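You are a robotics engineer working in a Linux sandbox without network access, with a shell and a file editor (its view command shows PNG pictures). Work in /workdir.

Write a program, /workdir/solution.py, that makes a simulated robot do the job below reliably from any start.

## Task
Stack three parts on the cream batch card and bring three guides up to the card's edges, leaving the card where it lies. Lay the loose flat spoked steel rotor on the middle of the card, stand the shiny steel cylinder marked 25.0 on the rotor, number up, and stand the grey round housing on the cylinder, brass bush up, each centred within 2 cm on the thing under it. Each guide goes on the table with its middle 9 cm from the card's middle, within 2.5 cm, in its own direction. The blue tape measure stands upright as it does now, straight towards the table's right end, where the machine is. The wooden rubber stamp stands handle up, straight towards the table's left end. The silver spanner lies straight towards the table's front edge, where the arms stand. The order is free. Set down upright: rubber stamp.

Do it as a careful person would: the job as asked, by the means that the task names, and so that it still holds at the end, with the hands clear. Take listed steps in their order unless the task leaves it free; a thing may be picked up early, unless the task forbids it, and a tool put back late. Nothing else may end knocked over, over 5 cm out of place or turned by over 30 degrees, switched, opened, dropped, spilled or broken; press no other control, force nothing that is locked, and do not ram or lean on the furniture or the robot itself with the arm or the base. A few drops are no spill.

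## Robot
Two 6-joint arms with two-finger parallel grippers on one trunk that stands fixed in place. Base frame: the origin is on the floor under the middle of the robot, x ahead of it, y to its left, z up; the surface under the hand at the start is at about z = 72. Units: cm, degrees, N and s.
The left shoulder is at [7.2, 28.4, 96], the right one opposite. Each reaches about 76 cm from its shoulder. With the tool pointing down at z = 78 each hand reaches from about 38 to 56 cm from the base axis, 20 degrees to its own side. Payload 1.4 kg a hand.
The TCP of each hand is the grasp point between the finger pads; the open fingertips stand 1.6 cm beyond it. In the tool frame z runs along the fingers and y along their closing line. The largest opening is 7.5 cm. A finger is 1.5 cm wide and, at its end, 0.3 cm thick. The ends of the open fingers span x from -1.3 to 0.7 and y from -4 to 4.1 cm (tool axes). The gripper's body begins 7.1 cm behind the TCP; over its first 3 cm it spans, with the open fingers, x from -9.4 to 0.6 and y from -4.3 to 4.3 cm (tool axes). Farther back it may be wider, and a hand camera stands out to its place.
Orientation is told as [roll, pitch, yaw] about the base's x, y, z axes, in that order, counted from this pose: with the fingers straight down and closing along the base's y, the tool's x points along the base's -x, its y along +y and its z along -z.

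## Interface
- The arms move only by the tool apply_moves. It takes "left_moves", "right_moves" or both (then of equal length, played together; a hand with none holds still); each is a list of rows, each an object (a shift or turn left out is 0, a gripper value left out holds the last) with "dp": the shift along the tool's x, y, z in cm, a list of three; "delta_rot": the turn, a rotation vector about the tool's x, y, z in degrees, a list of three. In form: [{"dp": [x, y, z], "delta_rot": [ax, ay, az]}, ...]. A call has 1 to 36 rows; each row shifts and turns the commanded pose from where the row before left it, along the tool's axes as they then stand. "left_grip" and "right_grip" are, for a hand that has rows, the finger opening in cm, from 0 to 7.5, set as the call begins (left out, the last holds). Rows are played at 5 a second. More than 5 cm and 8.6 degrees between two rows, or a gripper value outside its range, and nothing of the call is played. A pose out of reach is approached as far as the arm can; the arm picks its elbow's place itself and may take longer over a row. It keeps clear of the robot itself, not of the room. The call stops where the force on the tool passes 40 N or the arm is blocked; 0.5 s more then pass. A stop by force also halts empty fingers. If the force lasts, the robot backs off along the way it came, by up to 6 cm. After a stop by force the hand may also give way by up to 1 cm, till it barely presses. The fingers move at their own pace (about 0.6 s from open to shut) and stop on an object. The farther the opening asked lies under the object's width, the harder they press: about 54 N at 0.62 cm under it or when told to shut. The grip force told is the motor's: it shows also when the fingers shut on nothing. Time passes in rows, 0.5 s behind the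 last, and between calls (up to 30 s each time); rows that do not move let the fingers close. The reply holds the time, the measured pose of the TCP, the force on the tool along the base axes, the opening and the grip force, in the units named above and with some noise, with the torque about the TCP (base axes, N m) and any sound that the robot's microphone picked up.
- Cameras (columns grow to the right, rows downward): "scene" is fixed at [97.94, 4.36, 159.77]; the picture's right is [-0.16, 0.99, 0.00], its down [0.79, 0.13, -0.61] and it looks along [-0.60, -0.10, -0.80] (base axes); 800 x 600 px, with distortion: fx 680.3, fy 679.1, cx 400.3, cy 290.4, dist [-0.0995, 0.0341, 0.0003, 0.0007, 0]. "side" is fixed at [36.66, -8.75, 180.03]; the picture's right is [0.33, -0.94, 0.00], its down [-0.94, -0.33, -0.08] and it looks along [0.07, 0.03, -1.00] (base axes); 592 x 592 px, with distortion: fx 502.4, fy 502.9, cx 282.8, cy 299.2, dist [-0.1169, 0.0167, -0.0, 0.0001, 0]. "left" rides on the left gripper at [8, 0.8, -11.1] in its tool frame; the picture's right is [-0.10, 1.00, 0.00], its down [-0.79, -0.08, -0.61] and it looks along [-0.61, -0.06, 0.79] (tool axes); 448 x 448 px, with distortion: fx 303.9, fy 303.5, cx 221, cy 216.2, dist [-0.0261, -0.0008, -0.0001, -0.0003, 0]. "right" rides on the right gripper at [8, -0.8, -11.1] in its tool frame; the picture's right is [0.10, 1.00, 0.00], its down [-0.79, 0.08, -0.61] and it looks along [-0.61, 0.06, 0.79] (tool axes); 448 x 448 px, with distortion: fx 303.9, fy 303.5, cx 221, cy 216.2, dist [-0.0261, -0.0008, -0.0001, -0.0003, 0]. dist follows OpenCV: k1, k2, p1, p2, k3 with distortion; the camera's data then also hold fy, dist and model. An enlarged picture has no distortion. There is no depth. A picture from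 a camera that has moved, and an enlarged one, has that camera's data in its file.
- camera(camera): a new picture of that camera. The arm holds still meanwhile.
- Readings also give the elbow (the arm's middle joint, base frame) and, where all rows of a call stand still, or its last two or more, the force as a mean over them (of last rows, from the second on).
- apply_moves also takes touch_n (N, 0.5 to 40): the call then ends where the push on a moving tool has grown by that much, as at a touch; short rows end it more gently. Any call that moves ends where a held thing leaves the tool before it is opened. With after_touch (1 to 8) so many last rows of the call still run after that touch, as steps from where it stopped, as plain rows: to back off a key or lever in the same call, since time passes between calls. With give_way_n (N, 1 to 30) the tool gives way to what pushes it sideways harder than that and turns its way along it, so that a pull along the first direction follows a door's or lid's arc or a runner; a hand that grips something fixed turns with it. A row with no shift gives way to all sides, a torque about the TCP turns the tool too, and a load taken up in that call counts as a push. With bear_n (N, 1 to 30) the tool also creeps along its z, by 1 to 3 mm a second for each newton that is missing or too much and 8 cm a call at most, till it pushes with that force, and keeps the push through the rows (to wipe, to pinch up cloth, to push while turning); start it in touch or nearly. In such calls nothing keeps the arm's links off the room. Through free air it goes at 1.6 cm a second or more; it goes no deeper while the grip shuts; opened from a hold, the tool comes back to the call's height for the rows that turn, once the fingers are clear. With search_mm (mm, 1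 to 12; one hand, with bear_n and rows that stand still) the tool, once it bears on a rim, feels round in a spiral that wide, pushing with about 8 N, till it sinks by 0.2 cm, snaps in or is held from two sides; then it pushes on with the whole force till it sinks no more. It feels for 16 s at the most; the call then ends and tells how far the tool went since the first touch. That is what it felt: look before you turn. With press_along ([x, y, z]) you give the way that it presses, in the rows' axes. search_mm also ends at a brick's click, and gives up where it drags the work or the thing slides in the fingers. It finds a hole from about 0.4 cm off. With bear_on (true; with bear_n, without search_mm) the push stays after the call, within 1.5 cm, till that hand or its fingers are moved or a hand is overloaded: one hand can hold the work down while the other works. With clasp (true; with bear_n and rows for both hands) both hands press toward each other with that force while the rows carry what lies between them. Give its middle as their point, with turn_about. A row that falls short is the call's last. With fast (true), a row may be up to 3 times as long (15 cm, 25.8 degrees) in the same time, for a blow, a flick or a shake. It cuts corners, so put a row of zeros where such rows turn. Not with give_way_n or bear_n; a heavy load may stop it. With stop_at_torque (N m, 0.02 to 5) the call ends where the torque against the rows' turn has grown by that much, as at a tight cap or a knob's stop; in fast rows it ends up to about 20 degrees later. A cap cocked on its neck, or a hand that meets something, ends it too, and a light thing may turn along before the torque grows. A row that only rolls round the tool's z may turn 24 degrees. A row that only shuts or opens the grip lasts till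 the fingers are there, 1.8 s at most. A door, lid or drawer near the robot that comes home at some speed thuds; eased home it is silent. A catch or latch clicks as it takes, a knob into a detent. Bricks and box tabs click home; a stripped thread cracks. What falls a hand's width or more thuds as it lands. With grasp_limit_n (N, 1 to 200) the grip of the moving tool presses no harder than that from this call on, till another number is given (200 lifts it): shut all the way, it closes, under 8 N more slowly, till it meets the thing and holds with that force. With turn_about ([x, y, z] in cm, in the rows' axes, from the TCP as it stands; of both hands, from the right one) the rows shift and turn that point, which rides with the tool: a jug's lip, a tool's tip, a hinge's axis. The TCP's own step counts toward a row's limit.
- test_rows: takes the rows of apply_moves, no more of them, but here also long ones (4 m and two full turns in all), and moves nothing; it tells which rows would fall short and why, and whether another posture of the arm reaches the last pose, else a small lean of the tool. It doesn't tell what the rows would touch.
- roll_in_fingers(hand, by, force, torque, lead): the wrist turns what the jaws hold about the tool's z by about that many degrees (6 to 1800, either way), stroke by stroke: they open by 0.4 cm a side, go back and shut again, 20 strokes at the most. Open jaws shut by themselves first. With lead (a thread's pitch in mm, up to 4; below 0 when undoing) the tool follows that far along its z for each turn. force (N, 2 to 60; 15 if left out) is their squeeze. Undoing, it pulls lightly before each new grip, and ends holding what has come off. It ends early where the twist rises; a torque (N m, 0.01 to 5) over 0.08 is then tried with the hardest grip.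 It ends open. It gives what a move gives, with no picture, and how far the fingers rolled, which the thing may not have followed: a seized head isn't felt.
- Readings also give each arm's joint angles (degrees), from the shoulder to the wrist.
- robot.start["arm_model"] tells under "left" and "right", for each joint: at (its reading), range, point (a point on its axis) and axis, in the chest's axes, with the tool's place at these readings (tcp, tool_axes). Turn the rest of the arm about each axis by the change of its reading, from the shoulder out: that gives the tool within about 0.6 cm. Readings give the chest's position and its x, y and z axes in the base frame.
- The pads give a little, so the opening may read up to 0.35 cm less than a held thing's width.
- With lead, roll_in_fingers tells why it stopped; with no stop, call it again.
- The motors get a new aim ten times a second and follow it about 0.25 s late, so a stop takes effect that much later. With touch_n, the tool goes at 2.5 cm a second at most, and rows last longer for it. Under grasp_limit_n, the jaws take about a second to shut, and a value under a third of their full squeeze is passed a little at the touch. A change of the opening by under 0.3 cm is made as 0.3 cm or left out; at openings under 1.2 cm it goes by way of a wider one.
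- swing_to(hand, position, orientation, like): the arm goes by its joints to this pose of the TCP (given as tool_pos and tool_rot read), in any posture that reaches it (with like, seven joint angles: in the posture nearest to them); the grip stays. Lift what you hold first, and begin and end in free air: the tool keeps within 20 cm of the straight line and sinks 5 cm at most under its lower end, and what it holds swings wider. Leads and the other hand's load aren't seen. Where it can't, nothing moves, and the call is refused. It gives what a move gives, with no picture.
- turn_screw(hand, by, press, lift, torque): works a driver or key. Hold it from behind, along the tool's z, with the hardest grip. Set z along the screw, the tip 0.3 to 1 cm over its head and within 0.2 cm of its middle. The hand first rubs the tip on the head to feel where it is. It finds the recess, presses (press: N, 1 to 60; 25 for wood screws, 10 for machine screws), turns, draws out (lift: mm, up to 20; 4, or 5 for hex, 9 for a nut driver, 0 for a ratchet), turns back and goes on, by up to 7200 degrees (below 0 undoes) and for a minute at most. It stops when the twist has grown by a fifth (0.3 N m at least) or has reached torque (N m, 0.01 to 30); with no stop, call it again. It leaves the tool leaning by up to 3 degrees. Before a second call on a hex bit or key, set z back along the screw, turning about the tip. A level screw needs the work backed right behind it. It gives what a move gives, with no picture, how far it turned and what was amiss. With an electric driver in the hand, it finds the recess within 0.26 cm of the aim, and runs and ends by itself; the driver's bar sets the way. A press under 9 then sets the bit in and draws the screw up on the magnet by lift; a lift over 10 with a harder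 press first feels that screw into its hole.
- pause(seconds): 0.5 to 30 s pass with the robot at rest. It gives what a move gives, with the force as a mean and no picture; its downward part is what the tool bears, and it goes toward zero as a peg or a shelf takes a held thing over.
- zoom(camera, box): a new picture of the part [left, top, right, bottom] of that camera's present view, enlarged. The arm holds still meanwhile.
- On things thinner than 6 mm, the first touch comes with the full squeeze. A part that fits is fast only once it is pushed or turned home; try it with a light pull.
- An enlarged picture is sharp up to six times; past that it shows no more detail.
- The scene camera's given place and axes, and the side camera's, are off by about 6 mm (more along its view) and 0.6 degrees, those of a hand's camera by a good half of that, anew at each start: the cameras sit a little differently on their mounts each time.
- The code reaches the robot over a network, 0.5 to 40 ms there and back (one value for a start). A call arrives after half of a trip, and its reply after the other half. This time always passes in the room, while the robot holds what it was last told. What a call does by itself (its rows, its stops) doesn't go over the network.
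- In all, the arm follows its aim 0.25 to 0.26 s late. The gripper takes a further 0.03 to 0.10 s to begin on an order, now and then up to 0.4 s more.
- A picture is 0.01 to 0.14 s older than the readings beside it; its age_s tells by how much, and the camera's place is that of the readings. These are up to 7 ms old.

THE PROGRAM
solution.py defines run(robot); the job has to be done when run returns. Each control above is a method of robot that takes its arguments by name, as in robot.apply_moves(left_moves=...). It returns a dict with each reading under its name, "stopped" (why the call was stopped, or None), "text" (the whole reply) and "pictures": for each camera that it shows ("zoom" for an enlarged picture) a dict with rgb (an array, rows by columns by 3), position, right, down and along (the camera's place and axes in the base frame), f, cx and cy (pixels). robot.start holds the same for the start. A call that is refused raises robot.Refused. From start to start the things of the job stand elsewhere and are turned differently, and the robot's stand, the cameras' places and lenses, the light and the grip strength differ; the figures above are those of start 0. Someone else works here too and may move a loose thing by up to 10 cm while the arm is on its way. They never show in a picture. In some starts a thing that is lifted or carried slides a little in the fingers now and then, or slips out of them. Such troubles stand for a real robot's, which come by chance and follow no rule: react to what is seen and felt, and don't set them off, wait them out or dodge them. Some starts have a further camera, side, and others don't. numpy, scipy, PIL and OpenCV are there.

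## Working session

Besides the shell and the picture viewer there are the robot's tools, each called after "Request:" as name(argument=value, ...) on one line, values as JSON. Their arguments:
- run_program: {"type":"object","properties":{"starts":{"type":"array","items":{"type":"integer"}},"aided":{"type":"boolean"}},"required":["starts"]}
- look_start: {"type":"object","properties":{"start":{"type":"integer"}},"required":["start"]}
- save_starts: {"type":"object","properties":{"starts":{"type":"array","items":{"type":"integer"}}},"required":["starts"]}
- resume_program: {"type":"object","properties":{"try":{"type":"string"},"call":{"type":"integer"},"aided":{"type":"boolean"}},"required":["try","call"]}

Start 0 reads:
time: 0.0
left_tool_pos: [27.29, -1.95, 90.82]
left_tool_rot: [-0.1, -0.5, -0.2]
left_force: [0.2, 0.8, 0.7]
left_wrist_torque: [-0.04, 0.0, -0.04]
left_opening: 7.5
left_finger_force: 0.1
left_joint angles: [51.3, 31.7, 0.0, 80.2, 67.7, 90.3, 51.1]
left_elbow: [15.91, 17.6, 118.49]
right_tool_pos: [31.09, -30.13, 93.52]
right_tool_rot: [0.4, -0.2, 0.1]
right_force: [-0.1, -0.4, -0.5]
right_wrist_torque: [0.0, -0.01, -0.04]
right_opening: 7.5
right_finger_force: 0.1
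right_joint angles: [-0.5, 5.7, 0.0, 108.8, 65.3, 89.6, -0.6]
right_elbow: [10.61, -30.0, 122.29]
chest position: [0.0, -0.02, 96.01]
chest axes: [[1.0, 0.0, 0.0], [0.0, 1.0, 0.0], [0.0, 0.0, 1.0]]
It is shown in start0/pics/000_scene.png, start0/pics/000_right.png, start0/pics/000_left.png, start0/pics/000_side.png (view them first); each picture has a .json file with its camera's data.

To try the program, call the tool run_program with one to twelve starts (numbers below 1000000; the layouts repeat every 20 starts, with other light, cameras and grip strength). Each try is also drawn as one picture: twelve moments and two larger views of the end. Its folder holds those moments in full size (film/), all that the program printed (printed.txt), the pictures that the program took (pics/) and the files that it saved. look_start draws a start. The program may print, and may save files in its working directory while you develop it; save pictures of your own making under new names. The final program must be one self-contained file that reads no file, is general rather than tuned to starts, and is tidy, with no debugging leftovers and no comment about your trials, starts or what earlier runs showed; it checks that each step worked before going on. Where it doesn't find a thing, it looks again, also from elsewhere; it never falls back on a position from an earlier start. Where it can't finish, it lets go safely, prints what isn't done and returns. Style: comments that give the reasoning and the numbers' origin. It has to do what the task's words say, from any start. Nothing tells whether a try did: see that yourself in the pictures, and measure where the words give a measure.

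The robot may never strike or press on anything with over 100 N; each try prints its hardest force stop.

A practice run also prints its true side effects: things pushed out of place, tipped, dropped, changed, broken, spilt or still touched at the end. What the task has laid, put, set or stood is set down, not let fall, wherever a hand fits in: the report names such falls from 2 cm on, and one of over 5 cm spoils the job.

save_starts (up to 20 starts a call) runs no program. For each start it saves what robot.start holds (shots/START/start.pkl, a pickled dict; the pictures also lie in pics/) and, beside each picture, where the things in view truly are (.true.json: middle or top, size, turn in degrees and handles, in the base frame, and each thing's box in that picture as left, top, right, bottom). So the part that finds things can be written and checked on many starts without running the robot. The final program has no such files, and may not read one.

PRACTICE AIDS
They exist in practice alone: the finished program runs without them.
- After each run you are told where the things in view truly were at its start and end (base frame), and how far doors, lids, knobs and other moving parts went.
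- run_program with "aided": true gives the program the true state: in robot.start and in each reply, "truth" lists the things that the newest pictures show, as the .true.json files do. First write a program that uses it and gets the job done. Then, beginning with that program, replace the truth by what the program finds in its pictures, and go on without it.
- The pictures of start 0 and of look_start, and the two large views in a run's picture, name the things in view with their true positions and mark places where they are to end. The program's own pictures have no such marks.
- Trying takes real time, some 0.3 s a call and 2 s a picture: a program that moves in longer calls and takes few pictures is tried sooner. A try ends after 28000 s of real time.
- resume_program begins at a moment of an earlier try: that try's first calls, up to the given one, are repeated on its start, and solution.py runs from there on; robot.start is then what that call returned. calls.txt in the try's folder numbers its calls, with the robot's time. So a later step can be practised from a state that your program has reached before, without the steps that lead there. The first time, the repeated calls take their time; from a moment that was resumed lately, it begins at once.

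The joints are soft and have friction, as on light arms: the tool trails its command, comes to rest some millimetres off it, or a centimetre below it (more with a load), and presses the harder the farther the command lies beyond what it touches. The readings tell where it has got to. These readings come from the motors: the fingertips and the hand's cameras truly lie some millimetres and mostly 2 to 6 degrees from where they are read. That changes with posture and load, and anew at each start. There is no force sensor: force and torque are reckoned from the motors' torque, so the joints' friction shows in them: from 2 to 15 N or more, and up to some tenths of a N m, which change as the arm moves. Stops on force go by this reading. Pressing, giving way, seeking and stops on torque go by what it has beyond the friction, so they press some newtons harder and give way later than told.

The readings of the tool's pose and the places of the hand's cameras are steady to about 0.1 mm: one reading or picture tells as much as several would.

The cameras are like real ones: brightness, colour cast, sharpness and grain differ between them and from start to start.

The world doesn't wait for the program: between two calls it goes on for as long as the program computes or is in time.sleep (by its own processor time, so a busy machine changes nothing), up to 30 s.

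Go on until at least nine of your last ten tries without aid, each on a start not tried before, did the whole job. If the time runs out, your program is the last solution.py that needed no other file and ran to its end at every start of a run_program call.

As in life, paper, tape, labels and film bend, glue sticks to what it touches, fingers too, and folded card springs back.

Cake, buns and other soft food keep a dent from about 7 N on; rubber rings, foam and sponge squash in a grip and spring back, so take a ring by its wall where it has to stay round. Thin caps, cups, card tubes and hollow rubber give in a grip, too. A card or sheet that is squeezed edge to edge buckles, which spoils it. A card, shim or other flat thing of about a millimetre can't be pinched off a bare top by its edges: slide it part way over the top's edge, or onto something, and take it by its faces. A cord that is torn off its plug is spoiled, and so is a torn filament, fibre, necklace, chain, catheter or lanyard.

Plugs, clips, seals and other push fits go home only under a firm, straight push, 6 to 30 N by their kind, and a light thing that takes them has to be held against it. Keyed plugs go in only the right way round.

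```bash
cd /workdir; ls -laR . | head -50; cat start0/pics/*.json; nproc; python3 -c "import cv2, scipy, numpy; print(cv2.__version__, scipy.__version__, numpy.__version__)"; python3 --version; pip list 2>/dev/null
```

```text
.:
total 16
drwxr-xr-x  4 agent agent 4096 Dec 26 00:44 .
drwxr-xr-x 22 root  root  4096 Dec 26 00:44 ..
drwxr-xr-x  2 agent agent 4096 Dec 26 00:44 pics
drwxr-xr-x  3 agent agent 4096 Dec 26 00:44 start0

./pics:
total 8
drwxr-xr-x 2 agent agent 4096 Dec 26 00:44 .
drwxr-xr-x 4 agent agent 4096 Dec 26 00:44 ..

./start0:
total 12
drwxr-xr-x 3 agent agent 4096 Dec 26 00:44 .
drwxr-xr-x 4 agent agent 4096 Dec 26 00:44 ..
drwxr-xr-x 2 agent agent 4096 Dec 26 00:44 pics

./start0/pics:
total 1712
drwxr-xr-x 2 agent agent   4096 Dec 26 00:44 .
drwxr-xr-x 3 agent agent   4096 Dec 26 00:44 ..
-rw-r--r-- 1 agent agent    278 Jan  1  1970 000_left.json
-rw-r--r-- 1 agent agent 233280 Jan  1  1970 000_left.png
-rw-r--r-- 1 agent agent    278 Jan  1  1970 000_right.json
-rw-r--r-- 1 agent agent 224979 Jan  1  1970 000_right.png
-rw-r--r-- 1 agent agent    270 Jan  1  1970 000_scene.json
-rw-r--r-- 1 agent agent 724206 Jan  1  1970 000_scene.png
-rw-r--r-- 1 agent agent    271 Jan  1  1970 000_side.json
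-rw-r--r-- 1 agent agent 543862 Jan  1  1970 000_side.png
{"position": [19.16, -1.19, 101.8], "right": [0.1018, 0.9948, -0.0017], "down": [0.7811, -0.0789, 0.6195], "along": [0.6161, -0.0645, -0.7851], "f": 303.9, "cx": 221.0, "cy": 216.2, "fy": 303.5, "dist": [-0.0261, -0.0008, -0.0001, -0.0003, 0], "model": "radial", "age_s": 0.018}{"position": [23.09, -30.99, 104.54], "right": [-0.0976, 0.9952, 0.0066], "down": [0.7845, 0.0728, 0.6159], "along": [0.6124, 0.0653, -0.7879], "f": 303.9, "cx": 221.0, "cy": 216.2, "fy": 303.5, "dist": [-0.0261, -0.0008, -0.0001, -0.0003, 0], "model": "radial", "age_s": 0.032}{"position": [97.94, 4.36, 159.77], "right": [-0.1633, 0.9866, 0.0], "down": [0.7854, 0.13, -0.6053], "along": [-0.5971, -0.0988, -0.796], "f": 680.3, "cx": 400.3, "cy": 290.4, "fy": 679.1, "dist": [-0.0995, 0.0341, 0.0003, 0.0007, 0], "model": "radial", "age_s": 0.033}{"position": [36.66, -8.75, 180.03], "right": [0.3282, -0.9446, 0.0], "down": [-0.9416, -0.3271, -0.0794], "along": [0.075, 0.0261, -0.9968], "f": 502.4, "cx": 282.8, "cy": 299.2, "fy": 502.9, "dist": [-0.1169, 0.0167, -0.0, 0.0001, 0], "model": "radial", "age_s": 0.039}2
4.12.0 1.16.1 2.3.5
Python 3.13.15
```

View /workdir/start0/pics/000_scene.png

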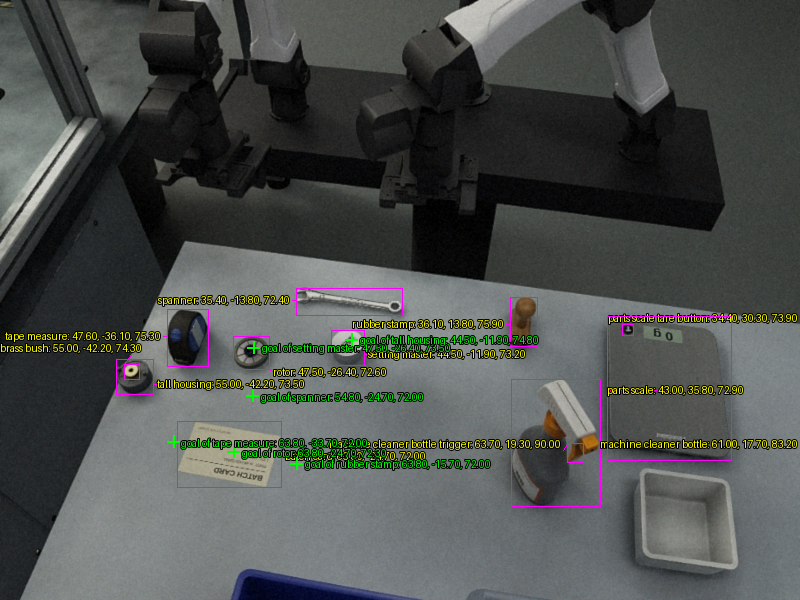

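View /workdir/start0/pics/000_side.png

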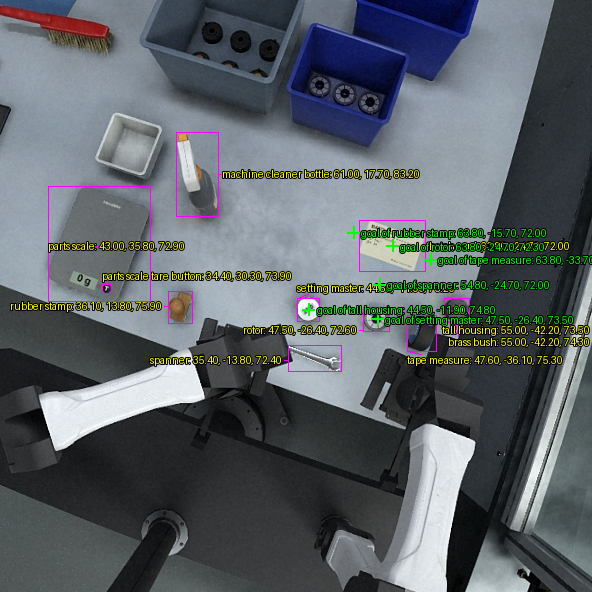

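View /workdir/start0/pics/000_left.png

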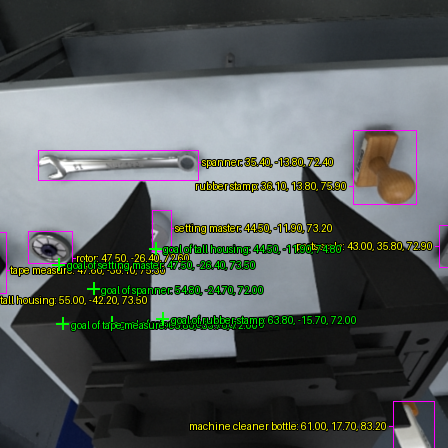

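View /workdir/start0/pics/000_right.png

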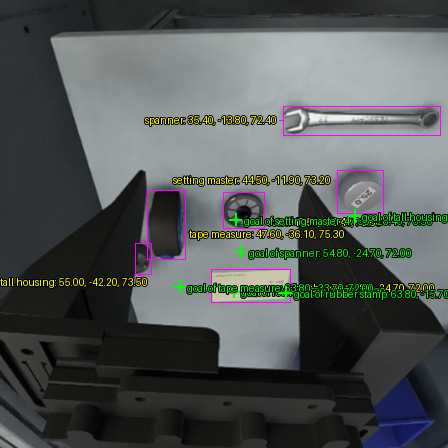

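Request:
save_starts(starts=[0,1,2,3,4,5,6,7,8,9,10,11,12,13,14,15,16,17,18,19])

```text
shots/0: start.pkl, pics/000_scene.true.json, pics/000_right.true.json, pics/000_left.true.json, pics/000_side.true.json
shots/1: start.pkl, pics/000_scene.true.json, pics/000_right.true.json, pics/000_left.true.json, pics/000_side.true.json
shots/2: start.pkl, pics/000_scene.true.json, pics/000_right.true.json, pics/000_left.true.json, pics/000_side.true.json
shots/3: start.pkl, pics/000_scene.true.json, pics/000_right.true.json, pics/000_left.true.json, pics/000_side.true.json
shots/4: start.pkl, pics/000_scene.true.json, pics/000_right.true.json, pics/000_left.true.json, pics/000_side.true.json
shots/5: start.pkl, pics/000_scene.true.json, pics/000_right.true.json, pics/000_left.true.json, pics/000_side.true.json
shots/6: start.pkl, pics/000_scene.true.json, pics/000_right.true.json, pics/000_left.true.json, pics/000_side.true.json
shots/7: start.pkl, pics/000_scene.true.json, pics/000_right.true.json, pics/000_left.true.json, pics/000_side.true.json
shots/8: start.pkl, pics/000_scene.true.json, pics/000_right.true.json, pics/000_left.true.json, pics/000_side.true.json
shots/9: start.pkl, pics/000_scene.true.json, pics/000_right.true.json, pics/000_left.true.json, pics/000_side.true.json
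shots/10: start.pkl, pics/000_scene.true.json, pics/000_right.true.json, pics/000_left.true.json, pics/000_side.true.json
shots/11: start.pkl, pics/000_scene.true.json, pics/000_right.true.json, pics/000_left.true.json, pics/000_side.true.json
shots/12: start.pkl, pics/000_scene.true.json, pics/000_right.true.json, pics/000_left.true.json, pics/000_side.true.json
shots/13: start.pkl, pics/000_scene.true.json, pics/000_right.true.json, pics/000_left.true.json, pics/000_side.true.json
shots/14: start.pkl, pics/000_scene.true.json, pics/000_right.true.json, pics/000_left.true.json, pics/000_side.true.json
shots/15: start.pkl, pics/000_scene.true.json, pics/000_right.true.json, pics/000_left.true.json, pics/000_side.true.json
shots/16: start.pkl, pics/000_scene.true.json, pics/000_right.true.json, pics/000_left.true.json, pics/000_side.true.json
shots/17: start.pkl, pics/000_scene.true.json, pics/000_right.true.json, pics/000_left.true.json, pics/000_side.true.json
shots/18: start.pkl, pics/000_scene.true.json, pics/000_right.true.json, pics/000_left.true.json, pics/000_side.true.json
shots/19: start.pkl, pics/000_scene.true.json, pics/000_right.true.json, pics/000_left.true.json, pics/000_side.true.json
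```

```bash
cd /workdir; ls shots/0 shots/0/pics; cat shots/0/pics/000_scene.true.json; echo; python3 -c "
import pickle
d=pickle.load(open('shots/0/start.pkl','rb'))
for k,v in d.items():
    if k=='pictures':
        for c,p in v.items(): print(c,{a:(b if a!='rgb' else b.shape) for a,b in p.items()})
    else: print(k,':',v)
"
```

```text
shots/0:
pics
start.pkl

shots/0/pics:
000_left.json
000_left.png
000_left.true.json
000_right.json
000_right.png
000_right.true.json
000_scene.json
000_scene.png
000_scene.true.json
000_side.json
000_side.png
000_side.true.json
{"time_s": 0.0, "things": [{"name": "rotor", "centre": [47.5, -26.4, 72.6], "size": [5.4, 5.4, 1.2], "yaw": 21.0, "tilt": 0, "foot_top_z": [72.0, 73.2], "box": [233, 336, 269, 369]}, {"name": "batch card", "centre": [63.8, -24.7, 72.0], "size": [12.7, 7.6, 0.0], "yaw": -90.0, "tilt": 0, "foot_top_z": [72.0, 72.0], "box": [177, 421, 281, 487]}, {"name": "setting master", "centre": [44.5, -11.9, 73.2], "size": [4.8, 4.8, 2.5], "yaw": -33.0, "tilt": 0, "foot_top_z": [72.0, 74.5], "box": [331, 330, 364, 365]}, {"name": "tall housing", "centre": [55.0, -42.2, 73.5], "size": [4.8, 4.8, 3.0], "yaw": -90.0, "tilt": 0, "foot_top_z": [72.0, 75.0], "box": [116, 359, 153, 394]}, {"name": "tape measure", "centre": [47.6, -36.1, 75.3], "size": [7.2, 3.2, 6.7], "yaw": 0.0, "tilt": 1, "foot_top_z": [72.0, 78.7], "box": [167, 309, 208, 366]}, {"name": "stores table", "top": [47.0, 0.0, 72.0], "size": [80.0, 36.0], "yaw": -90.0}, {"name": "rubber stamp", "centre": [36.1, 13.8, 75.9], "size": [6.2, 3.2, 7.8], "yaw": 0.0, "tilt": 0, "foot_top_z": [72.0, 79.8], "handles": [[36.1, 13.8, 78.1]], "box": [510, 297, 537, 346]}, {"name": "spanner", "centre": [35.4, -13.8, 72.4], "size": [17.4, 3.0, 0.9], "yaw": -90.0, "tilt": 1, "foot_top_z":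 [71.8, 72.9], "handles": [[35.3, -13.9, 72.4]], "box": [296, 288, 402, 315]}, {"name": "brass bush", "centre": [55.0, -42.2, 74.3], "size": [2.1, 2.1, 1.3], "yaw": -90.0, "tilt": 0, "foot_top_z": [73.6, 74.9], "box": [124, 364, 139, 379]}, {"name": "parts scale tare button", "centre": [34.4, 30.3, 73.9], "handles": [[34.4, 30.3, 74.1]], "moves": "slides", "axis": [0.0, 0.0, -1.0], "now": -0.0, "shut_open": [0.0, 0.2], "box": [622, 324, 633, 335]}, {"name": "machine cleaner bottle", "centre": [61.0, 17.7, 83.2], "size": [9.9, 5.2, 22.5], "yaw": -150.0, "tilt": 0, "foot_top_z": [72.0, 94.5], "box": [511, 379, 600, 506]}, {"name": "machine cleaner bottle trigger", "centre": [63.7, 19.3, 90.0], "handles": [[64.3, 19.6, 89.5]], "moves": "turns", "axis": [-0.5, 0.87, 0.0], "pivot": [63.3, 19.0, 92.3], "now": -0.0, "shut_open": [0.0, 20.0], "box": [567, 443, 583, 462]}, {"name": "parts scale", "centre": [43.0, 35.8, 72.9], "size": [17.0, 22.0, 1.8], "yaw": -90.0, "tilt": 0, "foot_top_z": [72.0, 73.8], "box": [607, 316, 731, 460]}]}
stopped : None
text : time: 0.0
left_tool_pos: [27.29, -1.95, 90.82]
left_tool_rot: [-0.1, -0.5, -0.2]
left_force: [0.2, 0.8, 0.7]
left_wrist_torque: [-0.04, 0.0, -0.04]
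left_opening: 7.5
left_finger_force: 0.1
left_joint angles: [51.3, 31.7, 0.0, 80.2, 67.7, 90.3, 51.1]
left_elbow: [15.91, 17.6, 118.49]
right_tool_pos: [31.09, -30.13, 93.52]
right_tool_rot: [0.4, -0.2, 0.1]
right_force: [-0.1, -0.4, -0.5]
right_wrist_torque: [0.0, -0.01, -0.04]
right_opening: 7.5
right_finger_force: 0.1
right_joint angles: [-0.5, 5.7, 0.0, 108.8, 65.3, 89.6, -0.6]
right_elbow: [10.61, -30.0, 122.29]
chest position: [0.0, -0.02, 96.01]
chest axes: [[1.0, 0.0, 0.0], [0.0, 1.0, 0.0], [0.0, 0.0, 1.0]]
time : 0.0
left_tool_pos : [27.29, -1.95, 90.82]
left_tool_rot : [-0.1, -0.5, -0.2]
left_force : [0.2, 0.8, 0.7]
left_wrist_torque : [-0.04, 0.0, -0.04]
left_opening : 7.5
left_finger_force : 0.1
left_joint angles : [51.3, 31.7, 0.0, 80.2, 67.7, 90.3, 51.1]
left_elbow : [15.91, 17.6, 118.49]
right_tool_pos : [31.09, -30.13, 93.52]
right_tool_rot : [0.4, -0.2, 0.1]
right_force : [-0.1, -0.4, -0.5]
right_wrist_torque : [0.0, -0.01, -0.04]
right_opening : 7.5
right_finger_force : 0.1
right_joint angles : [-0.5, 5.7, 0.0, 108.8, 65.3, 89.6, -0.6]
right_elbow : [10.61, -30.0, 122.29]
chest position : [0.0, -0.02, 96.01]
chest axes : [[1.0, 0.0, 0.0], [0.0, 1.0, 0.0], [0.0, 0.0, 1.0]]
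scene {'position': array([ 97.94,   4.36, 159.77]), 'right': array([-0.1633,  0.9866,  0.    ]), 'down': array([ 0.7854,  0.13  , -0.6053]), 'along': array([-0.5971, -0.0988, -0.796 ]), 'f': 680.3, 'cx': 400.3, 'cy': 290.4, 'fy': 679.1, 'dist': array([-0.0995,  0.0341,  0.0003,  0.0007,  0.    ]), 'model': 'radial', 'age_s': 0.033, 'rgb': (600, 800, 3)}
right {'position': array([ 23.09, -30.99, 104.54]), 'right': array([-0.0976,  0.9952,  0.0066]), 'down': array([0.7845, 0.0728, 0.6159]), 'along': array([ 0.6124,  0.0653, -0.7879]), 'f': 303.9, 'cx': 221.0, 'cy': 216.2, 'fy': 303.5, 'dist': array([-0.0261, -0.0008, -0.0001, -0.0003,  0.    ]), 'model': 'radial', 'age_s': 0.032, 'rgb': (448, 448, 3)}
left {'position': array([ 19.16,  -1.19, 101.8 ]), 'right': array([ 0.1018,  0.9948, -0.0017]), 'down': array([ 0.7811, -0.0789,  0.6195]), 'along': array([ 0.6161, -0.0645, -0.7851]), 'f': 303.9, 'cx': 221.0, 'cy': 216.2, 'fy': 303.5, 'dist': array([-0.0261, -0.0008, -0.0001, -0.0003,  0.    ]), 'model': 'radial', 'age_s': 0.018, 'rgb': (448, 448, 3)}
side {'position': array([ 36.66,  -8.75, 180.03]), 'right': array([ 0.3282, -0.9446,  0.    ]), 'down': array([-0.9416, -0.3271, -0.0794]), 'along': array([ 0.075 ,  0.0261, -0.9968]), 'f': 502.4, 'cx': 282.8, 'cy': 299.2, 'fy': 502.9, 'dist': array([-1.169e-01,  1.670e-02, -0.000e+00,  1.000e-04,  0.000e+00]), 'model': 'radial', 'age_s': 0.039, 'rgb': (592, 592, 3)}
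arm_model : {'left': {'at': [51.34, 31.74, 0.0, 80.19, 67.67, 90.28, 51.13], 'range': [[-148.0, 173.0], [-88.0, 118.0], [0.0, 0.0], [2.0, 175.0], [-88.0, 88.0], [2.0, 178.0], [-118.0, 118.0]], 'point': [[6.0, 30.0, -4.09], [7.25, 28.44, 0.0], [7.25, 28.44, 0.0], [15.92, 17.59, 22.45], [31.52, -1.9, 18.87], [34.02, -5.03, 11.49], [31.58, -1.95, 7.94]], 'axis': [[0.0, 0.0, -1.0], [0.7808, 0.6247, 0.0], [0.0, 0.0, 0.0], [0.7808, 0.6247, 0.0], [0.7808, 0.6247, 0.0], [0.6247, -0.7808, 0.0069], [-0.0081, 0.0024, 1.0]], 'slides': [False, False, False, False, False, False, False], 'tcp': [27.29, -1.97, -5.2], 'tool_axes': [[-1.0, 0.0035, -0.0081], [0.0035, 1.0, -0.0023], [0.0081, -0.0024, -1.0]]}, 'right': {'at': [-0.51, 5.73, 0.0, 108.78, 65.31, 89.56, -0.57], 'range': [[-148.0, 173.0], [-88.0, 118.0], [0.0, 0.0], [2.0, 175.0], [-88.0, 88.0], [2.0, 178.0], [-118.0, 118.0]], 'point': [[6.0, -30.0, -4.09], [8.0, -30.02, 0.0], [8.0, -30.02, 0.0], [10.63, -30.04, 26.27], [35.41, -30.26, 21.56], [39.39, -30.3, 14.18], [35.45, -30.24, 10.63]], 'axis': [[0.0, 0.0, 1.0], [0.0089, 1.0, 0.0], [0.0, 0.0, 0.0], [0.0089, 1.0, 0.0], [0.0089, 1.0, 0.0], [-1.0, 0.0089, -0.0032], [0.0033, 0.0076, -1.0]], 'slides': [False, False, False, False, False, False, False], 'tcp': [31.09, -30.14, -2.48], 'tool_axes': [[-1.0, -0.001, -0.0033], [-0.001, 1.0, 0.0076], [0.0033, 0.0076, -1.0]]}}
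```

```bash
cd /workdir; mkdir -p dev; cat > dev/summ.py <<'E'
import pickle, json, glob, sys
import numpy as np
for s in map(int,sys.argv[1:]):
    d=pickle.load(open(f'shots/{s}/start.pkl','rb'))
    th={}
    for f in glob.glob(f'shots/{s}/pics/*.true.json'):
        for t in json.load(open(f))['things']:
            th[t['name']]=t
    print('==',s,list(d['pictures']), d['left_tool_pos'],d['left_tool_rot'],d['right_tool_pos'],d['right_tool_rot'],d['chest position'],d['chest axes'][0], d['arm_model']['left']['point'][0], d['arm_model']['right']['point'][0])
    p=d['pictures']['scene']; print('   scene',p['position'],p['along'],p['f'],p['rgb'].shape)
    for n,t in sorted(th.items()):
        if 'size' in t and n!='brass bush': print('   %-24s'%n,t.get('centre',t.get('top')),t['size'],t['yaw'],t.get('tilt'))
E
python3 dev/summ.py $(seq 0 19)
```

```text
== 0 ['scene', 'right', 'left', 'side'] [27.29, -1.95, 90.82] [-0.1, -0.5, -0.2] [31.09, -30.13, 93.52] [0.4, -0.2, 0.1] [0.0, -0.02, 96.01] [1.0, 0.0, 0.0] [6.0, 30.0, -4.09] [6.0, -30.0, -4.09]
   scene [ 97.94   4.36 159.77] [-0.5971 -0.0988 -0.796 ] 680.3 (600, 800, 3)
   batch card               [63.8, -24.7, 72.0] [12.7, 7.6, 0.0] -90.0 0
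   machine cleaner bottle   [61.0, 17.7, 83.2] [9.9, 5.2, 22.5] -150.0 0
   parts scale              [43.0, 35.8, 72.9] [17.0, 22.0, 1.8] -90.0 0
   rotor                    [47.5, -26.4, 72.6] [5.4, 5.4, 1.2] 21.0 0
   rubber stamp             [36.1, 13.8, 75.9] [6.2, 3.2, 7.8] 0.0 0
   setting master           [44.5, -11.9, 73.2] [4.8, 4.8, 2.5] -33.0 0
   spanner                  [35.4, -13.8, 72.4] [17.4, 3.0, 0.9] -90.0 1
   stores table             [47.0, 0.0, 72.0] [80.0, 36.0] -90.0 None
   tall housing             [55.0, -42.2, 73.5] [4.8, 4.8, 3.0] -90.0 0
   tape measure             [47.6, -36.1, 75.3] [7.2, 3.2, 6.7] 0.0 1
== 1 ['scene', 'right', 'left', 'side'] [26.67, 5.88, 98.54] [-0.7, -0.3, -0.2] [28.72, -16.78, 101.53] [0.4, 0.1, 0.1] [-0.0, 0.01, 96.02] [1.0, -0.0002, 0.0] [6.0, 30.0, -4.09] [6.0, -30.0, -4.09]
   scene [111.51  37.07 135.84] [-0.7517 -0.414  -0.5133] 652.2 (600, 800, 3)
   batch card               [55.6, -5.7, 72.0] [12.7, 7.6, 0.0] -90.0 0
   machine cleaner bottle   [61.0, 23.0, 83.2] [9.9, 5.2, 22.5] -150.0 0
   rotor                    [41.2, -19.3, 72.6] [5.4, 5.4, 1.2] 119.0 0
   rubber stamp             [38.3, 26.1, 75.9] [6.2, 3.2, 7.8] 0.0 0
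   setting master           [45.7, 2.0, 73.2] [4.8, 4.8, 2.5] 9.0 0
   spanner                  [28.7, -6.5, 72.4] [17.4, 3.0, 0.9] -90.0 1
   stores table             [47.0, 0.0, 72.0] [80.0, 36.0] -90.0 None
   tall housing             [55.0, -37.0, 73.5] [4.8, 4.8, 3.0] -90.0 0
   tape measure             [44.0, -33.2, 75.3] [7.2, 3.2, 6.7] 0.0 1
== 2 ['scene', 'right', 'left', 'side'] [32.72, 6.2, 90.78] [-0.6, -0.1, -0.3] [39.23, -25.59, 94.08] [-0.3, -0.1, -0.1] [0.01, 0.0, 96.01] [1.0, -0.0002, 0.0] [6.0, 30.0, -4.09] [6.0, -30.0, -4.09]
   scene [114.86  -6.16 149.73] [-0.6945  0.0598 -0.717 ] 746.9 (600, 800, 3)
   batch card               [52.4, -1.0, 72.0] [12.7, 7.6, 0.0] -90.0 0
   machine cleaner bottle   [66.0, 29.9, 83.2] [9.9, 5.2, 22.5] -150.0 0
   rotor                    [50.6, -15.8, 72.6] [5.4, 5.4, 1.2] 112.0 0
   rubber stamp             [61.7, 22.1, 75.9] [6.2, 3.2, 7.8] 0.0 0
   setting master           [41.5, 10.5, 73.2] [4.8, 4.8, 2.5] -76.0 0
   spanner                  [36.9, -14.6, 72.4] [17.4, 3.0, 0.9] -90.0 1
   stores table             [52.0, 5.0, 72.0] [80.0, 36.0] -90.0 None
   tall housing             [60.0, -30.1, 73.5] [4.8, 4.8, 3.0] -90.0 0
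   tape measure             [46.4, -28.5, 75.3] [7.2, 3.2, 6.7] 0.0 1
== 3 ['scene', 'right', 'left', 'side'] [26.99, 3.08, 93.57] [-0.6, 0.2, -0.2] [33.02, -21.5, 99.1] [0.4, 0.0, 0.1] [0.0, -0.0, 95.99] [1.0, -0.0002, 0.0] [6.0, 30.0, -4.09] [6.0, -30.0, -4.09]
   scene [111.75  41.33 142.48] [-0.7077 -0.4086 -0.5764] 658.3 (600, 800, 3)
   batch card               [66.3, -7.3, 72.0] [12.7, 7.6, 0.0] -90.0 0
   rotor                    [45.6, -10.4, 72.6] [5.4, 5.4, 1.2] 132.0 0
   rubber stamp             [59.8, 13.7, 75.9] [6.2, 3.2, 7.8] 0.0 0
   setting master           [36.7, -0.7, 73.2] [4.8, 4.8, 2.5] -141.0 0
   spanner                  [33.8, -18.8, 72.4] [17.4, 3.0, 0.9] -90.0 1
   stores table             [52.0, 5.0, 72.0] [80.0, 36.0] -90.0 None
   tall housing             [60.0, -32.5, 73.5] [4.8, 4.8, 3.0] -90.0 0
   tape measure             [51.9, -28.4, 75.3] [7.2, 3.2, 6.7] 0.0 1
== 4 ['scene', 'right', 'left', 'side'] [27.22, 1.33, 92.72] [0.5, -0.1, -0.1] [27.25, -28.4, 97.32] [0.4, 0.1, 0.0] [0.0, 0.01, 96.02] [1.0, 0.0, 0.0] [6.0, 30.0, -4.09] [6.0, -30.0, -4.09]
   scene [109.66 -27.39 144.39] [-0.7013  0.2232 -0.677 ] 630.9 (600, 800, 3)
   batch card               [59.3, -22.0, 72.0] [12.7, 7.6, 0.0] -90.0 0
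   machine cleaner bottle   [61.0, 23.8, 83.2] [9.9, 5.2, 22.5] -150.0 0
   rotor                    [34.8, -26.7, 72.6] [5.4, 5.4, 1.2] 179.0 0
   rubber stamp             [33.7, 10.9, 75.9] [6.2, 3.2, 7.8] 0.0 0
   setting master           [42.2, -3.7, 73.2] [4.8, 4.8, 2.5] -110.0 0
   spanner                  [28.9, -1.7, 72.4] [17.4, 3.0, 0.9] -90.0 1
   stores table             [47.0, 0.0, 72.0] [80.0, 36.0] -90.0 None
   tall housing             [55.0, -36.1, 73.5] [4.8, 4.8, 3.0] -90.0 0
   tape measure             [48.3, -30.9, 75.3] [7.2, 3.2, 6.7] 0.0 1
== 5 ['scene', 'right', 'left', 'side'] [31.87, 10.0, 95.29] [0.2, -0.4, -0.3] [34.65, -23.89, 96.64] [0.4, 0.0, 0.0] [-0.0, 0.01, 96.01] [1.0, 0.0, 0.0] [6.0, 30.0, -4.09] [6.0, -30.0, -4.09]
   scene [131.1   71.42 150.22] [-0.6659 -0.5639 -0.4884] 746.9 (600, 800, 3)
   batch card               [58.2, -10.7, 72.0] [12.7, 7.6, 0.0] -90.0 0
   machine cleaner bottle   [61.1, 35.0, 83.2] [9.9, 5.2, 22.5] -150.0 0
   rotor                    [36.0, -15.2, 72.6] [5.4, 5.4, 1.2] -38.0 0
   rubber stamp             [52.2, 13.6, 75.9] [6.2, 3.2, 7.8] 0.0 0
   setting master           [41.8, 2.5, 73.2] [4.8, 4.8, 2.5] 74.0 0
   spanner                  [33.8, 8.2, 72.4] [17.4, 3.0, 0.9] -90.0 1
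   stores table             [52.0, 0.0, 72.0] [80.0, 36.0] -90.0 None
   tall housing             [55.1, -25.0, 73.5] [4.8, 4.8, 3.0] -90.0 0
   tape measure             [41.0, -39.3, 75.3] [7.2, 3.2, 6.7] 0.0 1
== 6 ['scene', 'right', 'left', 'side'] [29.9, 14.15, 96.42] [0.2, 0.9, -0.2] [30.64, -13.3, 100.25] [-0.2, -0.2, 0.4] [0.01, -0.0, 95.99] [1.0, 0.0, 0.0] [6.0, 30.0, -4.09] [6.0, -30.0, -4.09]
   scene [ 93.13  28.95 156.81] [-0.6462 -0.3003 -0.7016] 668.1 (600, 800, 3)
   batch card               [44.1, 3.6, 72.0] [12.7, 7.6, 0.0] -90.0 0
   machine cleaner bottle   [56.0, 31.1, 83.2] [9.9, 5.2, 22.5] -150.0 0
   parts scale              [38.0, 49.1, 72.9] [17.0, 22.0, 1.8] -90.0 0
   rotor                    [33.8, -8.1, 72.6] [5.4, 5.4, 1.2] -93.0 0
   rubber stamp             [31.4, 27.0, 75.9] [6.2, 3.2, 7.8] 0.0 0
   setting master           [33.9, 14.5, 73.2] [4.8, 4.8, 2.5] 160.0 0
   spanner                  [25.7, 8.2, 72.4] [17.4, 3.0, 0.9] -90.0 1
   stores table             [42.0, 5.0, 72.0] [80.0, 36.0] -90.0 None
   tall housing             [50.0, -28.9, 73.5] [4.8, 4.8, 3.0] -90.0 0
   tape measure             [41.1, -35.0, 75.3] [7.2, 3.2, 6.7] 0.0 1
== 7 ['scene', 'right', 'left', 'side'] [27.37, -0.81, 90.8] [-0.2, -0.5, -0.3] [34.4, -42.74, 92.99] [0.3, -0.5, -0.3] [-0.01, -0.01, 96.0] [1.0, -0.0002, 0.0] [6.0, 30.0, -4.09] [6.0, -30.0, -4.09]
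   scene [135.71 -47.99 157.68] [-0.742   0.2909 -0.604 ] 746.9 (600, 800, 3)
   batch card               [56.5, -27.7, 72.0] [12.7, 7.6, 0.0] -90.0 0
   machine cleaner bottle   [61.0, 18.4, 83.2] [9.9, 5.2, 22.5] -150.0 0
   parts scale              [43.0, 36.4, 72.9] [17.0, 22.0, 1.8] -90.0 0
   rotor                    [31.7, -36.0, 72.6] [5.4, 5.4, 1.2] 131.0 0
   rubber stamp             [49.6, 15.8, 75.9] [6.2, 3.2, 7.8] 0.0 0
   setting master           [35.5, 4.8, 73.2] [4.8, 4.8, 2.5] 76.0 0
   spanner                  [44.1, -21.9, 72.4] [17.4, 3.0, 0.9] -90.0 1
   stores table             [47.0, 0.0, 72.0] [80.0, 36.0] -90.0 None
   tall housing             [55.0, -41.6, 73.5] [4.8, 4.8, 3.0] -90.0 0
   tape measure             [45.5, -38.0, 75.3] [7.2, 3.2, 6.7] 0.0 1
== 8 ['scene', 'right', 'left', 'side'] [33.09, 3.96, 90.83] [-0.7, -0.1, -0.2] [32.45, -22.17, 97.48] [0.3, 0.5, 0.0] [0.01, -0.01, 96.01] [1.0, -0.0002, 0.0] [6.0, 30.0, -4.09] [6.0, -30.0, -4.09]
   scene [ 90.36  53.54 148.06] [-0.5413 -0.5248 -0.6569] 697.7 (600, 800, 3)
   batch card               [54.1, -6.7, 72.0] [12.7, 7.6, 0.0] -90.0 0
   machine cleaner bottle   [61.0, 24.2, 83.2] [9.9, 5.2, 22.5] -150.0 0
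   parts scale              [43.0, 42.3, 72.9] [17.0, 22.0, 1.8] -90.0 0
   rotor                    [39.0, -27.9, 72.6] [5.4, 5.4, 1.2] 163.0 0
   rubber stamp             [45.0, 3.4, 75.9] [6.2, 3.2, 7.8] 0.0 0
   setting master           [37.6, -3.7, 73.2] [4.8, 4.8, 2.5] -31.0 0
   spanner                  [31.2, -5.3, 72.4] [17.4, 3.0, 0.9] -90.0 1
   stores table             [47.0, 5.0, 72.0] [80.0, 36.0] -90.0 None
   tall housing             [55.0, -35.7, 73.5] [4.8, 4.8, 3.0] -90.0 0
   tape measure             [44.7, -35.7, 75.3] [7.2, 3.2, 6.7] 0.0 1
== 9 ['scene', 'right', 'left', 'side'] [27.35, 1.53, 90.79] [-0.2, -0.6, -0.1] [28.95, -26.7, 102.01] [0.5, -0.1, 0.0] [-0.01, 0.01, 96.0] [1.0, -0.0002, 0.0] [6.0, 30.0, -4.09] [6.0, -30.0, -4.09]
   scene [ 85.04  29.1  162.91] [-0.4992 -0.3485 -0.7933] 690.2 (600, 800, 3)
   batch card               [57.5, -24.2, 72.0] [12.7, 7.6, 0.0] -90.0 0
   machine cleaner bottle   [61.0, 18.6, 83.2] [9.9, 5.2, 22.5] -150.0 0
   parts scale              [43.0, 36.6, 72.9] [17.0, 22.0, 1.8] -90.0 0
   rotor                    [41.4, -40.0, 72.6] [5.4, 5.4, 1.2] -141.0 0
   rubber stamp             [42.0, 16.2, 75.9] [6.2, 3.2, 7.8] 0.0 0
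   setting master           [40.8, -16.1, 73.2] [4.8, 4.8, 2.5] 166.0 0
   spanner                  [28.5, -11.4, 72.4] [17.4, 3.0, 0.9] -90.0 1
   stores table             [47.0, 0.0, 72.0] [80.0, 36.0] -90.0 None
   tall housing             [55.0, -41.4, 73.5] [4.8, 4.8, 3.0] -90.0 0
   tape measure             [48.6, -30.8, 75.3] [7.2, 3.2, 6.7] 0.0 1
== 10 ['scene', 'right', 'left', 'side'] [27.07, -3.44, 90.93] [-0.9, -0.1, -0.1] [28.57, -34.56, 94.75] [0.3, -0.2, 0.5] [-0.02, -0.01, 96.0] [1.0, 0.0, 0.0] [6.0, 30.0, -4.09] [6.0, -30.0, -4.09]
   scene [135.21  -6.97 179.6 ] [-0.6925 -0.0131 -0.7213] 746.9 (600, 800, 3)
   batch card               [57.3, -25.1, 72.0] [12.7, 7.6, 0.0] -90.0 0
   machine cleaner bottle   [66.0, 19.4, 83.2] [9.9, 5.2, 22.5] -150.0 0
   rotor                    [47.5, -35.9, 72.6] [5.4, 5.4, 1.2] 18.0 0
   rubber stamp             [38.3, 5.5, 75.9] [6.2, 3.2, 7.8] 0.0 0
   setting master           [54.0, -10.6, 73.2] [4.8, 4.8, 2.5] 56.0 0
   spanner                  [45.6, -8.2, 72.4] [17.4, 3.0, 0.9] -90.0 1
   stores table             [52.0, -5.0, 72.0] [80.0, 36.0] -90.0 None
   tall housing             [60.0, -40.5, 73.5] [4.8, 4.8, 3.0] -90.0 0
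   tape measure             [35.2, -39.4, 75.3] [7.2, 3.2, 6.7] 0.0 1
== 11 ['scene', 'right', 'left', 'side'] [27.35, 1.39, 90.81] [-0.1, -0.6, -0.2] [30.83, -24.71, 100.11] [-0.3, 0.0, -0.1] [-0.0, 0.0, 95.99] [1.0, -0.0002, 0.0] [6.0, 30.0, -4.09] [6.0, -30.0, -4.09]
   scene [103.2   39.78 133.8 ] [-0.7124 -0.4812 -0.5108] 657.6 (600, 800, 3)
   batch card               [51.9, -7.2, 72.0] [12.7, 7.6, 0.0] -90.0 0
   machine cleaner bottle   [56.0, 24.4, 83.2] [9.9, 5.2, 22.5] -150.0 0
   rotor                    [42.2, -23.4, 72.6] [5.4, 5.4, 1.2] -15.0 0
   rubber stamp             [27.1, 16.9, 75.9] [6.2, 3.2, 7.8] 0.0 0
   setting master           [29.4, 8.2, 73.2] [4.8, 4.8, 2.5] -142.0 0
   spanner                  [24.6, -18.8, 72.4] [17.4, 3.0, 0.9] -90.0 1
   stores table             [42.0, -5.0, 72.0] [80.0, 36.0] -90.0 None
   tall housing             [50.0, -35.6, 73.5] [4.8, 4.8, 3.0] -90.0 0
   tape measure             [27.2, -41.9, 75.3] [7.2, 3.2, 6.7] 0.0 1
== 12 ['scene', 'right', 'left', 'side'] [27.14, 2.41, 94.67] [-0.6, 0.0, -0.3] [33.52, -20.93, 95.85] [0.5, -0.3, 0.0] [0.0, -0.0, 96.0] [1.0, -0.0002, 0.0] [6.0, 30.0, -4.09] [6.0, -30.0, -4.09]
   scene [ 32.13  70.26 148.77] [ 0.0544 -0.6907 -0.7211] 536.2 (600, 800, 3)
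   batch card               [55.1, -4.6, 72.0] [12.7, 7.6, 0.0] -90.0 0
   machine cleaner bottle   [61.0, 24.2, 83.2] [9.9, 5.2, 22.5] -150.0 0
   rotor                    [48.7, -18.2, 72.6] [5.4, 5.4, 1.2] 144.0 0
   rubber stamp             [52.3, 14.0, 75.9] [6.2, 3.2, 7.8] 0.0 0
   setting master           [43.8, -9.5, 73.2] [4.8, 4.8, 2.5] -32.0 0
   spanner                  [36.1, -12.1, 72.4] [17.4, 3.0, 0.9] -90.0 1
   stores table             [47.0, 0.0, 72.0] [80.0, 36.0] -90.0 None
   tall housing             [55.0, -35.8, 73.5] [4.8, 4.8, 3.0] -90.0 0
   tape measure             [42.8, -36.5, 75.3] [7.2, 3.2, 6.7] 0.0 1
== 13 ['scene', 'right', 'left', 'side'] [27.44, -0.15, 94.06] [-0.2, -0.6, -0.3] [26.62, -29.14, 98.62] [0.3, -0.3, -0.1] [0.0, -0.01, 96.0] [1.0, 0.0, 0.0] [6.0, 30.0, -4.09] [6.0, -30.0, -4.09]
   scene [ 85.52  53.95 194.53] [-0.3353 -0.4631 -0.8205] 746.9 (600, 800, 3)
   batch card               [61.0, -11.0, 72.0] [12.7, 7.6, 0.0] -90.0 0
   machine cleaner bottle   [61.0, 17.5, 83.2] [9.9, 5.2, 22.5] -150.0 0
   parts scale              [43.0, 35.5, 72.9] [17.0, 22.0, 1.8] -90.0 0
   rotor                    [46.5, -29.5, 72.6] [5.4, 5.4, 1.2] 110.0 0
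   rubber stamp             [30.1, 12.1, 75.9] [6.2, 3.2, 7.8] 0.0 0
   setting master           [46.0, -8.0, 73.2] [4.8, 4.8, 2.5] 0.0 0
   spanner                  [34.0, -20.3, 72.4] [17.4, 3.0, 0.9] -90.0 1
   stores table             [47.0, -5.0, 72.0] [80.0, 36.0] -90.0 None
   tall housing             [55.0, -42.5, 73.5] [4.8, 4.8, 3.0] -90.0 0
   tape measure             [31.2, -32.6, 75.3] [7.2, 3.2, 6.7] 0.0 1
== 14 ['scene', 'right', 'left', 'side'] [26.91, 3.8, 94.97] [-0.8, 0.1, -0.2] [31.63, -28.83, 102.71] [0.3, -0.1, 0.0] [0.0, -0.0, 96.01] [1.0, -0.0002, 0.0] [6.0, 30.0, -4.09] [6.0, -30.0, -4.09]
   scene [106.92  -9.87 159.06] [-0.6285  0.0046 -0.7778] 745.8 (600, 800, 3)
   batch card               [63.6, -20.5, 72.0] [12.7, 7.6, 0.0] -90.0 0
   rotor                    [52.8, -21.4, 72.6] [5.4, 5.4, 1.2] 142.0 0
   rubber stamp             [56.3, 3.8, 75.9] [6.2, 3.2, 7.8] 0.0 0
   setting master           [45.0, 5.2, 73.2] [4.8, 4.8, 2.5] -93.0 0
   spanner                  [33.4, -17.4, 72.4] [17.4, 3.0, 0.9] -90.0 1
   stores table             [52.0, -5.0, 72.0] [80.0, 36.0] -90.0 None
   tall housing             [60.0, -34.3, 73.5] [4.8, 4.8, 3.0] -90.0 0
   tape measure             [48.7, -39.5, 75.3] [7.2, 3.2, 6.7] 0.0 1
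== 15 ['scene', 'right', 'left', 'side'] [27.02, 3.04, 99.02] [-0.6, 0.1, -0.2] [40.51, -29.16, 93.03] [-0.5, -0.3, 0.0] [0.0, -0.01, 96.0] [1.0, -0.0002, 0.0] [6.0, 30.0, -4.09] [6.0, -30.0, -4.09]
   scene [104.37  45.41 132.77] [-0.7227 -0.4863 -0.4911] 659.3 (600, 800, 3)
   batch card               [56.7, -16.0, 72.0] [12.7, 7.6, 0.0] -90.0 0
   machine cleaner bottle   [56.0, 29.9, 83.2] [9.9, 5.2, 22.5] -150.0 0
   rotor                    [34.6, -18.6, 72.6] [5.4, 5.4, 1.2] 74.0 0
   rubber stamp             [33.4, 18.2, 75.9] [6.2, 3.2, 7.8] 0.0 0
   setting master           [37.3, 7.6, 73.2] [4.8, 4.8, 2.5] 49.0 0
   spanner                  [40.9, -10.8, 72.4] [17.4, 3.0, 0.9] -90.0 1
   stores table             [42.0, 0.0, 72.0] [80.0, 36.0] -90.0 None
   tall housing             [50.0, -30.1, 73.5] [4.8, 4.8, 3.0] -90.0 0
   tape measure             [39.5, -25.8, 75.3] [7.2, 3.2, 6.7] 0.0 1
== 16 ['scene', 'right', 'left', 'side'] [27.37, -2.53, 90.86] [-0.3, -0.7, -0.2] [32.93, -42.4, 94.93] [-0.6, -0.2, -0.3] [-0.01, 0.02, 95.99] [1.0, -0.0002, 0.0] [6.0, 30.0, -4.09] [6.0, -30.0, -4.09]
   scene [113.97 -10.31 135.66] [-0.8241 -0.0193 -0.5661] 677.1 (600, 800, 3)
   batch card               [57.2, -15.2, 72.0] [12.7, 7.6, 0.0] -90.0 0
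   machine cleaner bottle   [56.0, 13.4, 83.2] [9.9, 5.2, 22.5] -150.0 0
   parts scale              [38.0, 31.4, 72.9] [17.0, 22.0, 1.8] -90.0 0
   rotor                    [38.2, -27.7, 72.6] [5.4, 5.4, 1.2] 82.0 0
   rubber stamp             [44.9, -9.7, 75.9] [6.2, 3.2, 7.8] 0.0 0
   setting master           [29.1, -1.5, 73.2] [4.8, 4.8, 2.5] -24.0 0
   spanner                  [28.6, -31.5, 72.4] [17.4, 3.0, 0.9] -90.0 1
   stores table             [42.0, -5.0, 72.0] [80.0, 36.0] -90.0 None
   tall housing             [50.0, -46.6, 73.5] [4.8, 4.8, 3.0] -90.0 0
   tape measure             [42.0, -36.3, 75.3] [7.2, 3.2, 6.7] 0.0 1
== 17 ['scene', 'right', 'left', 'side'] [27.42, 0.51, 93.67] [-0.2, -0.7, -0.2] [33.06, -30.9, 100.84] [0.3, 0.0, 0.4] [-0.0, 0.01, 95.99] [1.0, -0.0002, 0.0] [6.0, 30.0, -4.09] [6.0, -30.0, -4.09]
   scene [110.3   25.85 144.79] [-0.7347 -0.3057 -0.6056] 660.0 (600, 800, 3)
   batch card               [46.7, -18.7, 72.0] [12.7, 7.6, 0.0] -90.0 0
   machine cleaner bottle   [61.0, 26.3, 83.2] [9.9, 5.2, 22.5] -150.0 0
   rotor                    [36.7, -22.4, 72.6] [5.4, 5.4, 1.2] 138.0 0
   rubber stamp             [54.9, 15.1, 75.9] [6.2, 3.2, 7.8] 0.0 0
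   setting master           [40.4, 9.9, 73.2] [4.8, 4.8, 2.5] -121.0 0
   spanner                  [28.3, -4.0, 72.4] [17.4, 3.0, 0.9] -90.0 1
   stores table             [47.0, 0.0, 72.0] [80.0, 36.0] -90.0 None
   tall housing             [55.0, -33.6, 73.5] [4.8, 4.8, 3.0] -90.0 0
   tape measure             [38.8, -34.3, 75.3] [7.2, 3.2, 6.7] 0.0 1
== 18 ['scene', 'right', 'left', 'side'] [26.53, 6.97, 100.68] [0.2, -0.3, -0.1] [31.73, -23.32, 98.59] [0.4, 0.1, 0.0] [-0.01, 0.0, 96.0] [1.0, -0.0002, 0.0] [6.0, 30.0, -4.09] [6.0, -30.0, -4.09]
   scene [ 19.29  61.53 153.69] [ 0.2374 -0.5887 -0.7727] 549.7 (600, 800, 3)
   batch card               [64.1, -4.4, 72.0] [12.7, 7.6, 0.0] -90.0 0
   rotor                    [46.3, -19.2, 72.6] [5.4, 5.4, 1.2] -17.0 0
   rubber stamp             [54.3, 8.7, 75.9] [6.2, 3.2, 7.8] 0.0 0
   setting master           [51.1, -3.0, 73.2] [4.8, 4.8, 2.5] 63.0 0
   spanner                  [36.1, -0.9, 72.4] [17.4, 3.0, 0.9] -90.0 1
   stores table             [52.0, 0.0, 72.0] [80.0, 36.0] -90.0 None
   tall housing             [60.0, -35.9, 73.5] [4.8, 4.8, 3.0] -90.0 0
   tape measure             [51.0, -28.3, 75.3] [7.2, 3.2, 6.7] 0.0 1
== 19 ['scene', 'right', 'left', 'side'] [27.19, -3.64, 90.86] [-0.2, -0.8, -0.3] [24.38, -35.1, 102.71] [0.4, 0.1, 0.3] [-0.0, -0.02, 96.01] [1.0, 0.0, 0.0] [6.0, 30.0, -4.09] [6.0, -30.0, -4.09]
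   scene [108.33  -9.98 144.45] [-0.7603 -0.0143 -0.6494] 690.1 (600, 800, 3)
   batch card               [47.9, -24.2, 72.0] [12.7, 7.6, 0.0] -90.0 0
   machine cleaner bottle   [56.0, 14.1, 83.2] [9.9, 5.2, 22.5] -150.0 0
   parts scale              [38.0, 32.2, 72.9] [17.0, 22.0, 1.8] -90.0 0
   rotor                    [39.8, -39.5, 72.6] [5.4, 5.4, 1.2] -104.0 0
   rubber stamp             [29.3, 5.5, 75.9] [6.2, 3.2, 7.8] 0.0 0
   setting master           [39.0, 7.2, 73.2] [4.8, 4.8, 2.5] -131.0 0
   spanner                  [26.9, -18.5, 72.4] [17.4, 3.0, 0.9] -90.0 1
   stores table             [42.0, -5.0, 72.0] [80.0, 36.0] -90.0 None
   tall housing             [50.0, -45.8, 73.5] [4.8, 4.8, 3.0] -90.0 0
   tape measure             [39.0, -31.6, 75.3] [7.2, 3.2, 6.7] 0.0 1
```

```bash
cd /workdir; cat > dev/mont.py <<'E'
import pickle, sys, cv2, numpy as np
cam=sys.argv[1]; out=sys.argv[2]; ss=list(map(int,sys.argv[3:]))
ims=[]
for s in ss:
    d=pickle.load(open(f'shots/{s}/start.pkl','rb'))
    if cam not in d['pictures']: continue
    im=d['pictures'][cam]['rgb'][...,::-1].copy()
    cv2.putText(im,str(s),(10,30),0,1,(0,255,255),2)
    ims.append(im)
H=max(i.shape[0] for i in ims);W=max(i.shape[1] for i in ims)
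ims=[cv2.copyMakeBorder(i,0,H-i.shape[0],0,W-i.shape[1],0) for i in ims]
nc=2 if cam=='scene' else 3
while len(ims)%nc: ims.append(np.zeros_like(ims[0]))
cv2.imwrite(out,np.vstack([np.hstack(ims[i:i+nc]) for i in range(0,len(ims),nc)]))
E
python3 dev/mont.py scene dev/m0.png 0 1 2 3; python3 dev/mont.py scene dev/m1.png 4 5 6 7;python3 dev/mont.py scene dev/m2.png 8 9 10 11;python3 dev/mont.py scene dev/m3.png 12 13 14 15;python3 dev/mont.py scene dev/m4.png 16 17 18 19
```

```text
(no output)
```

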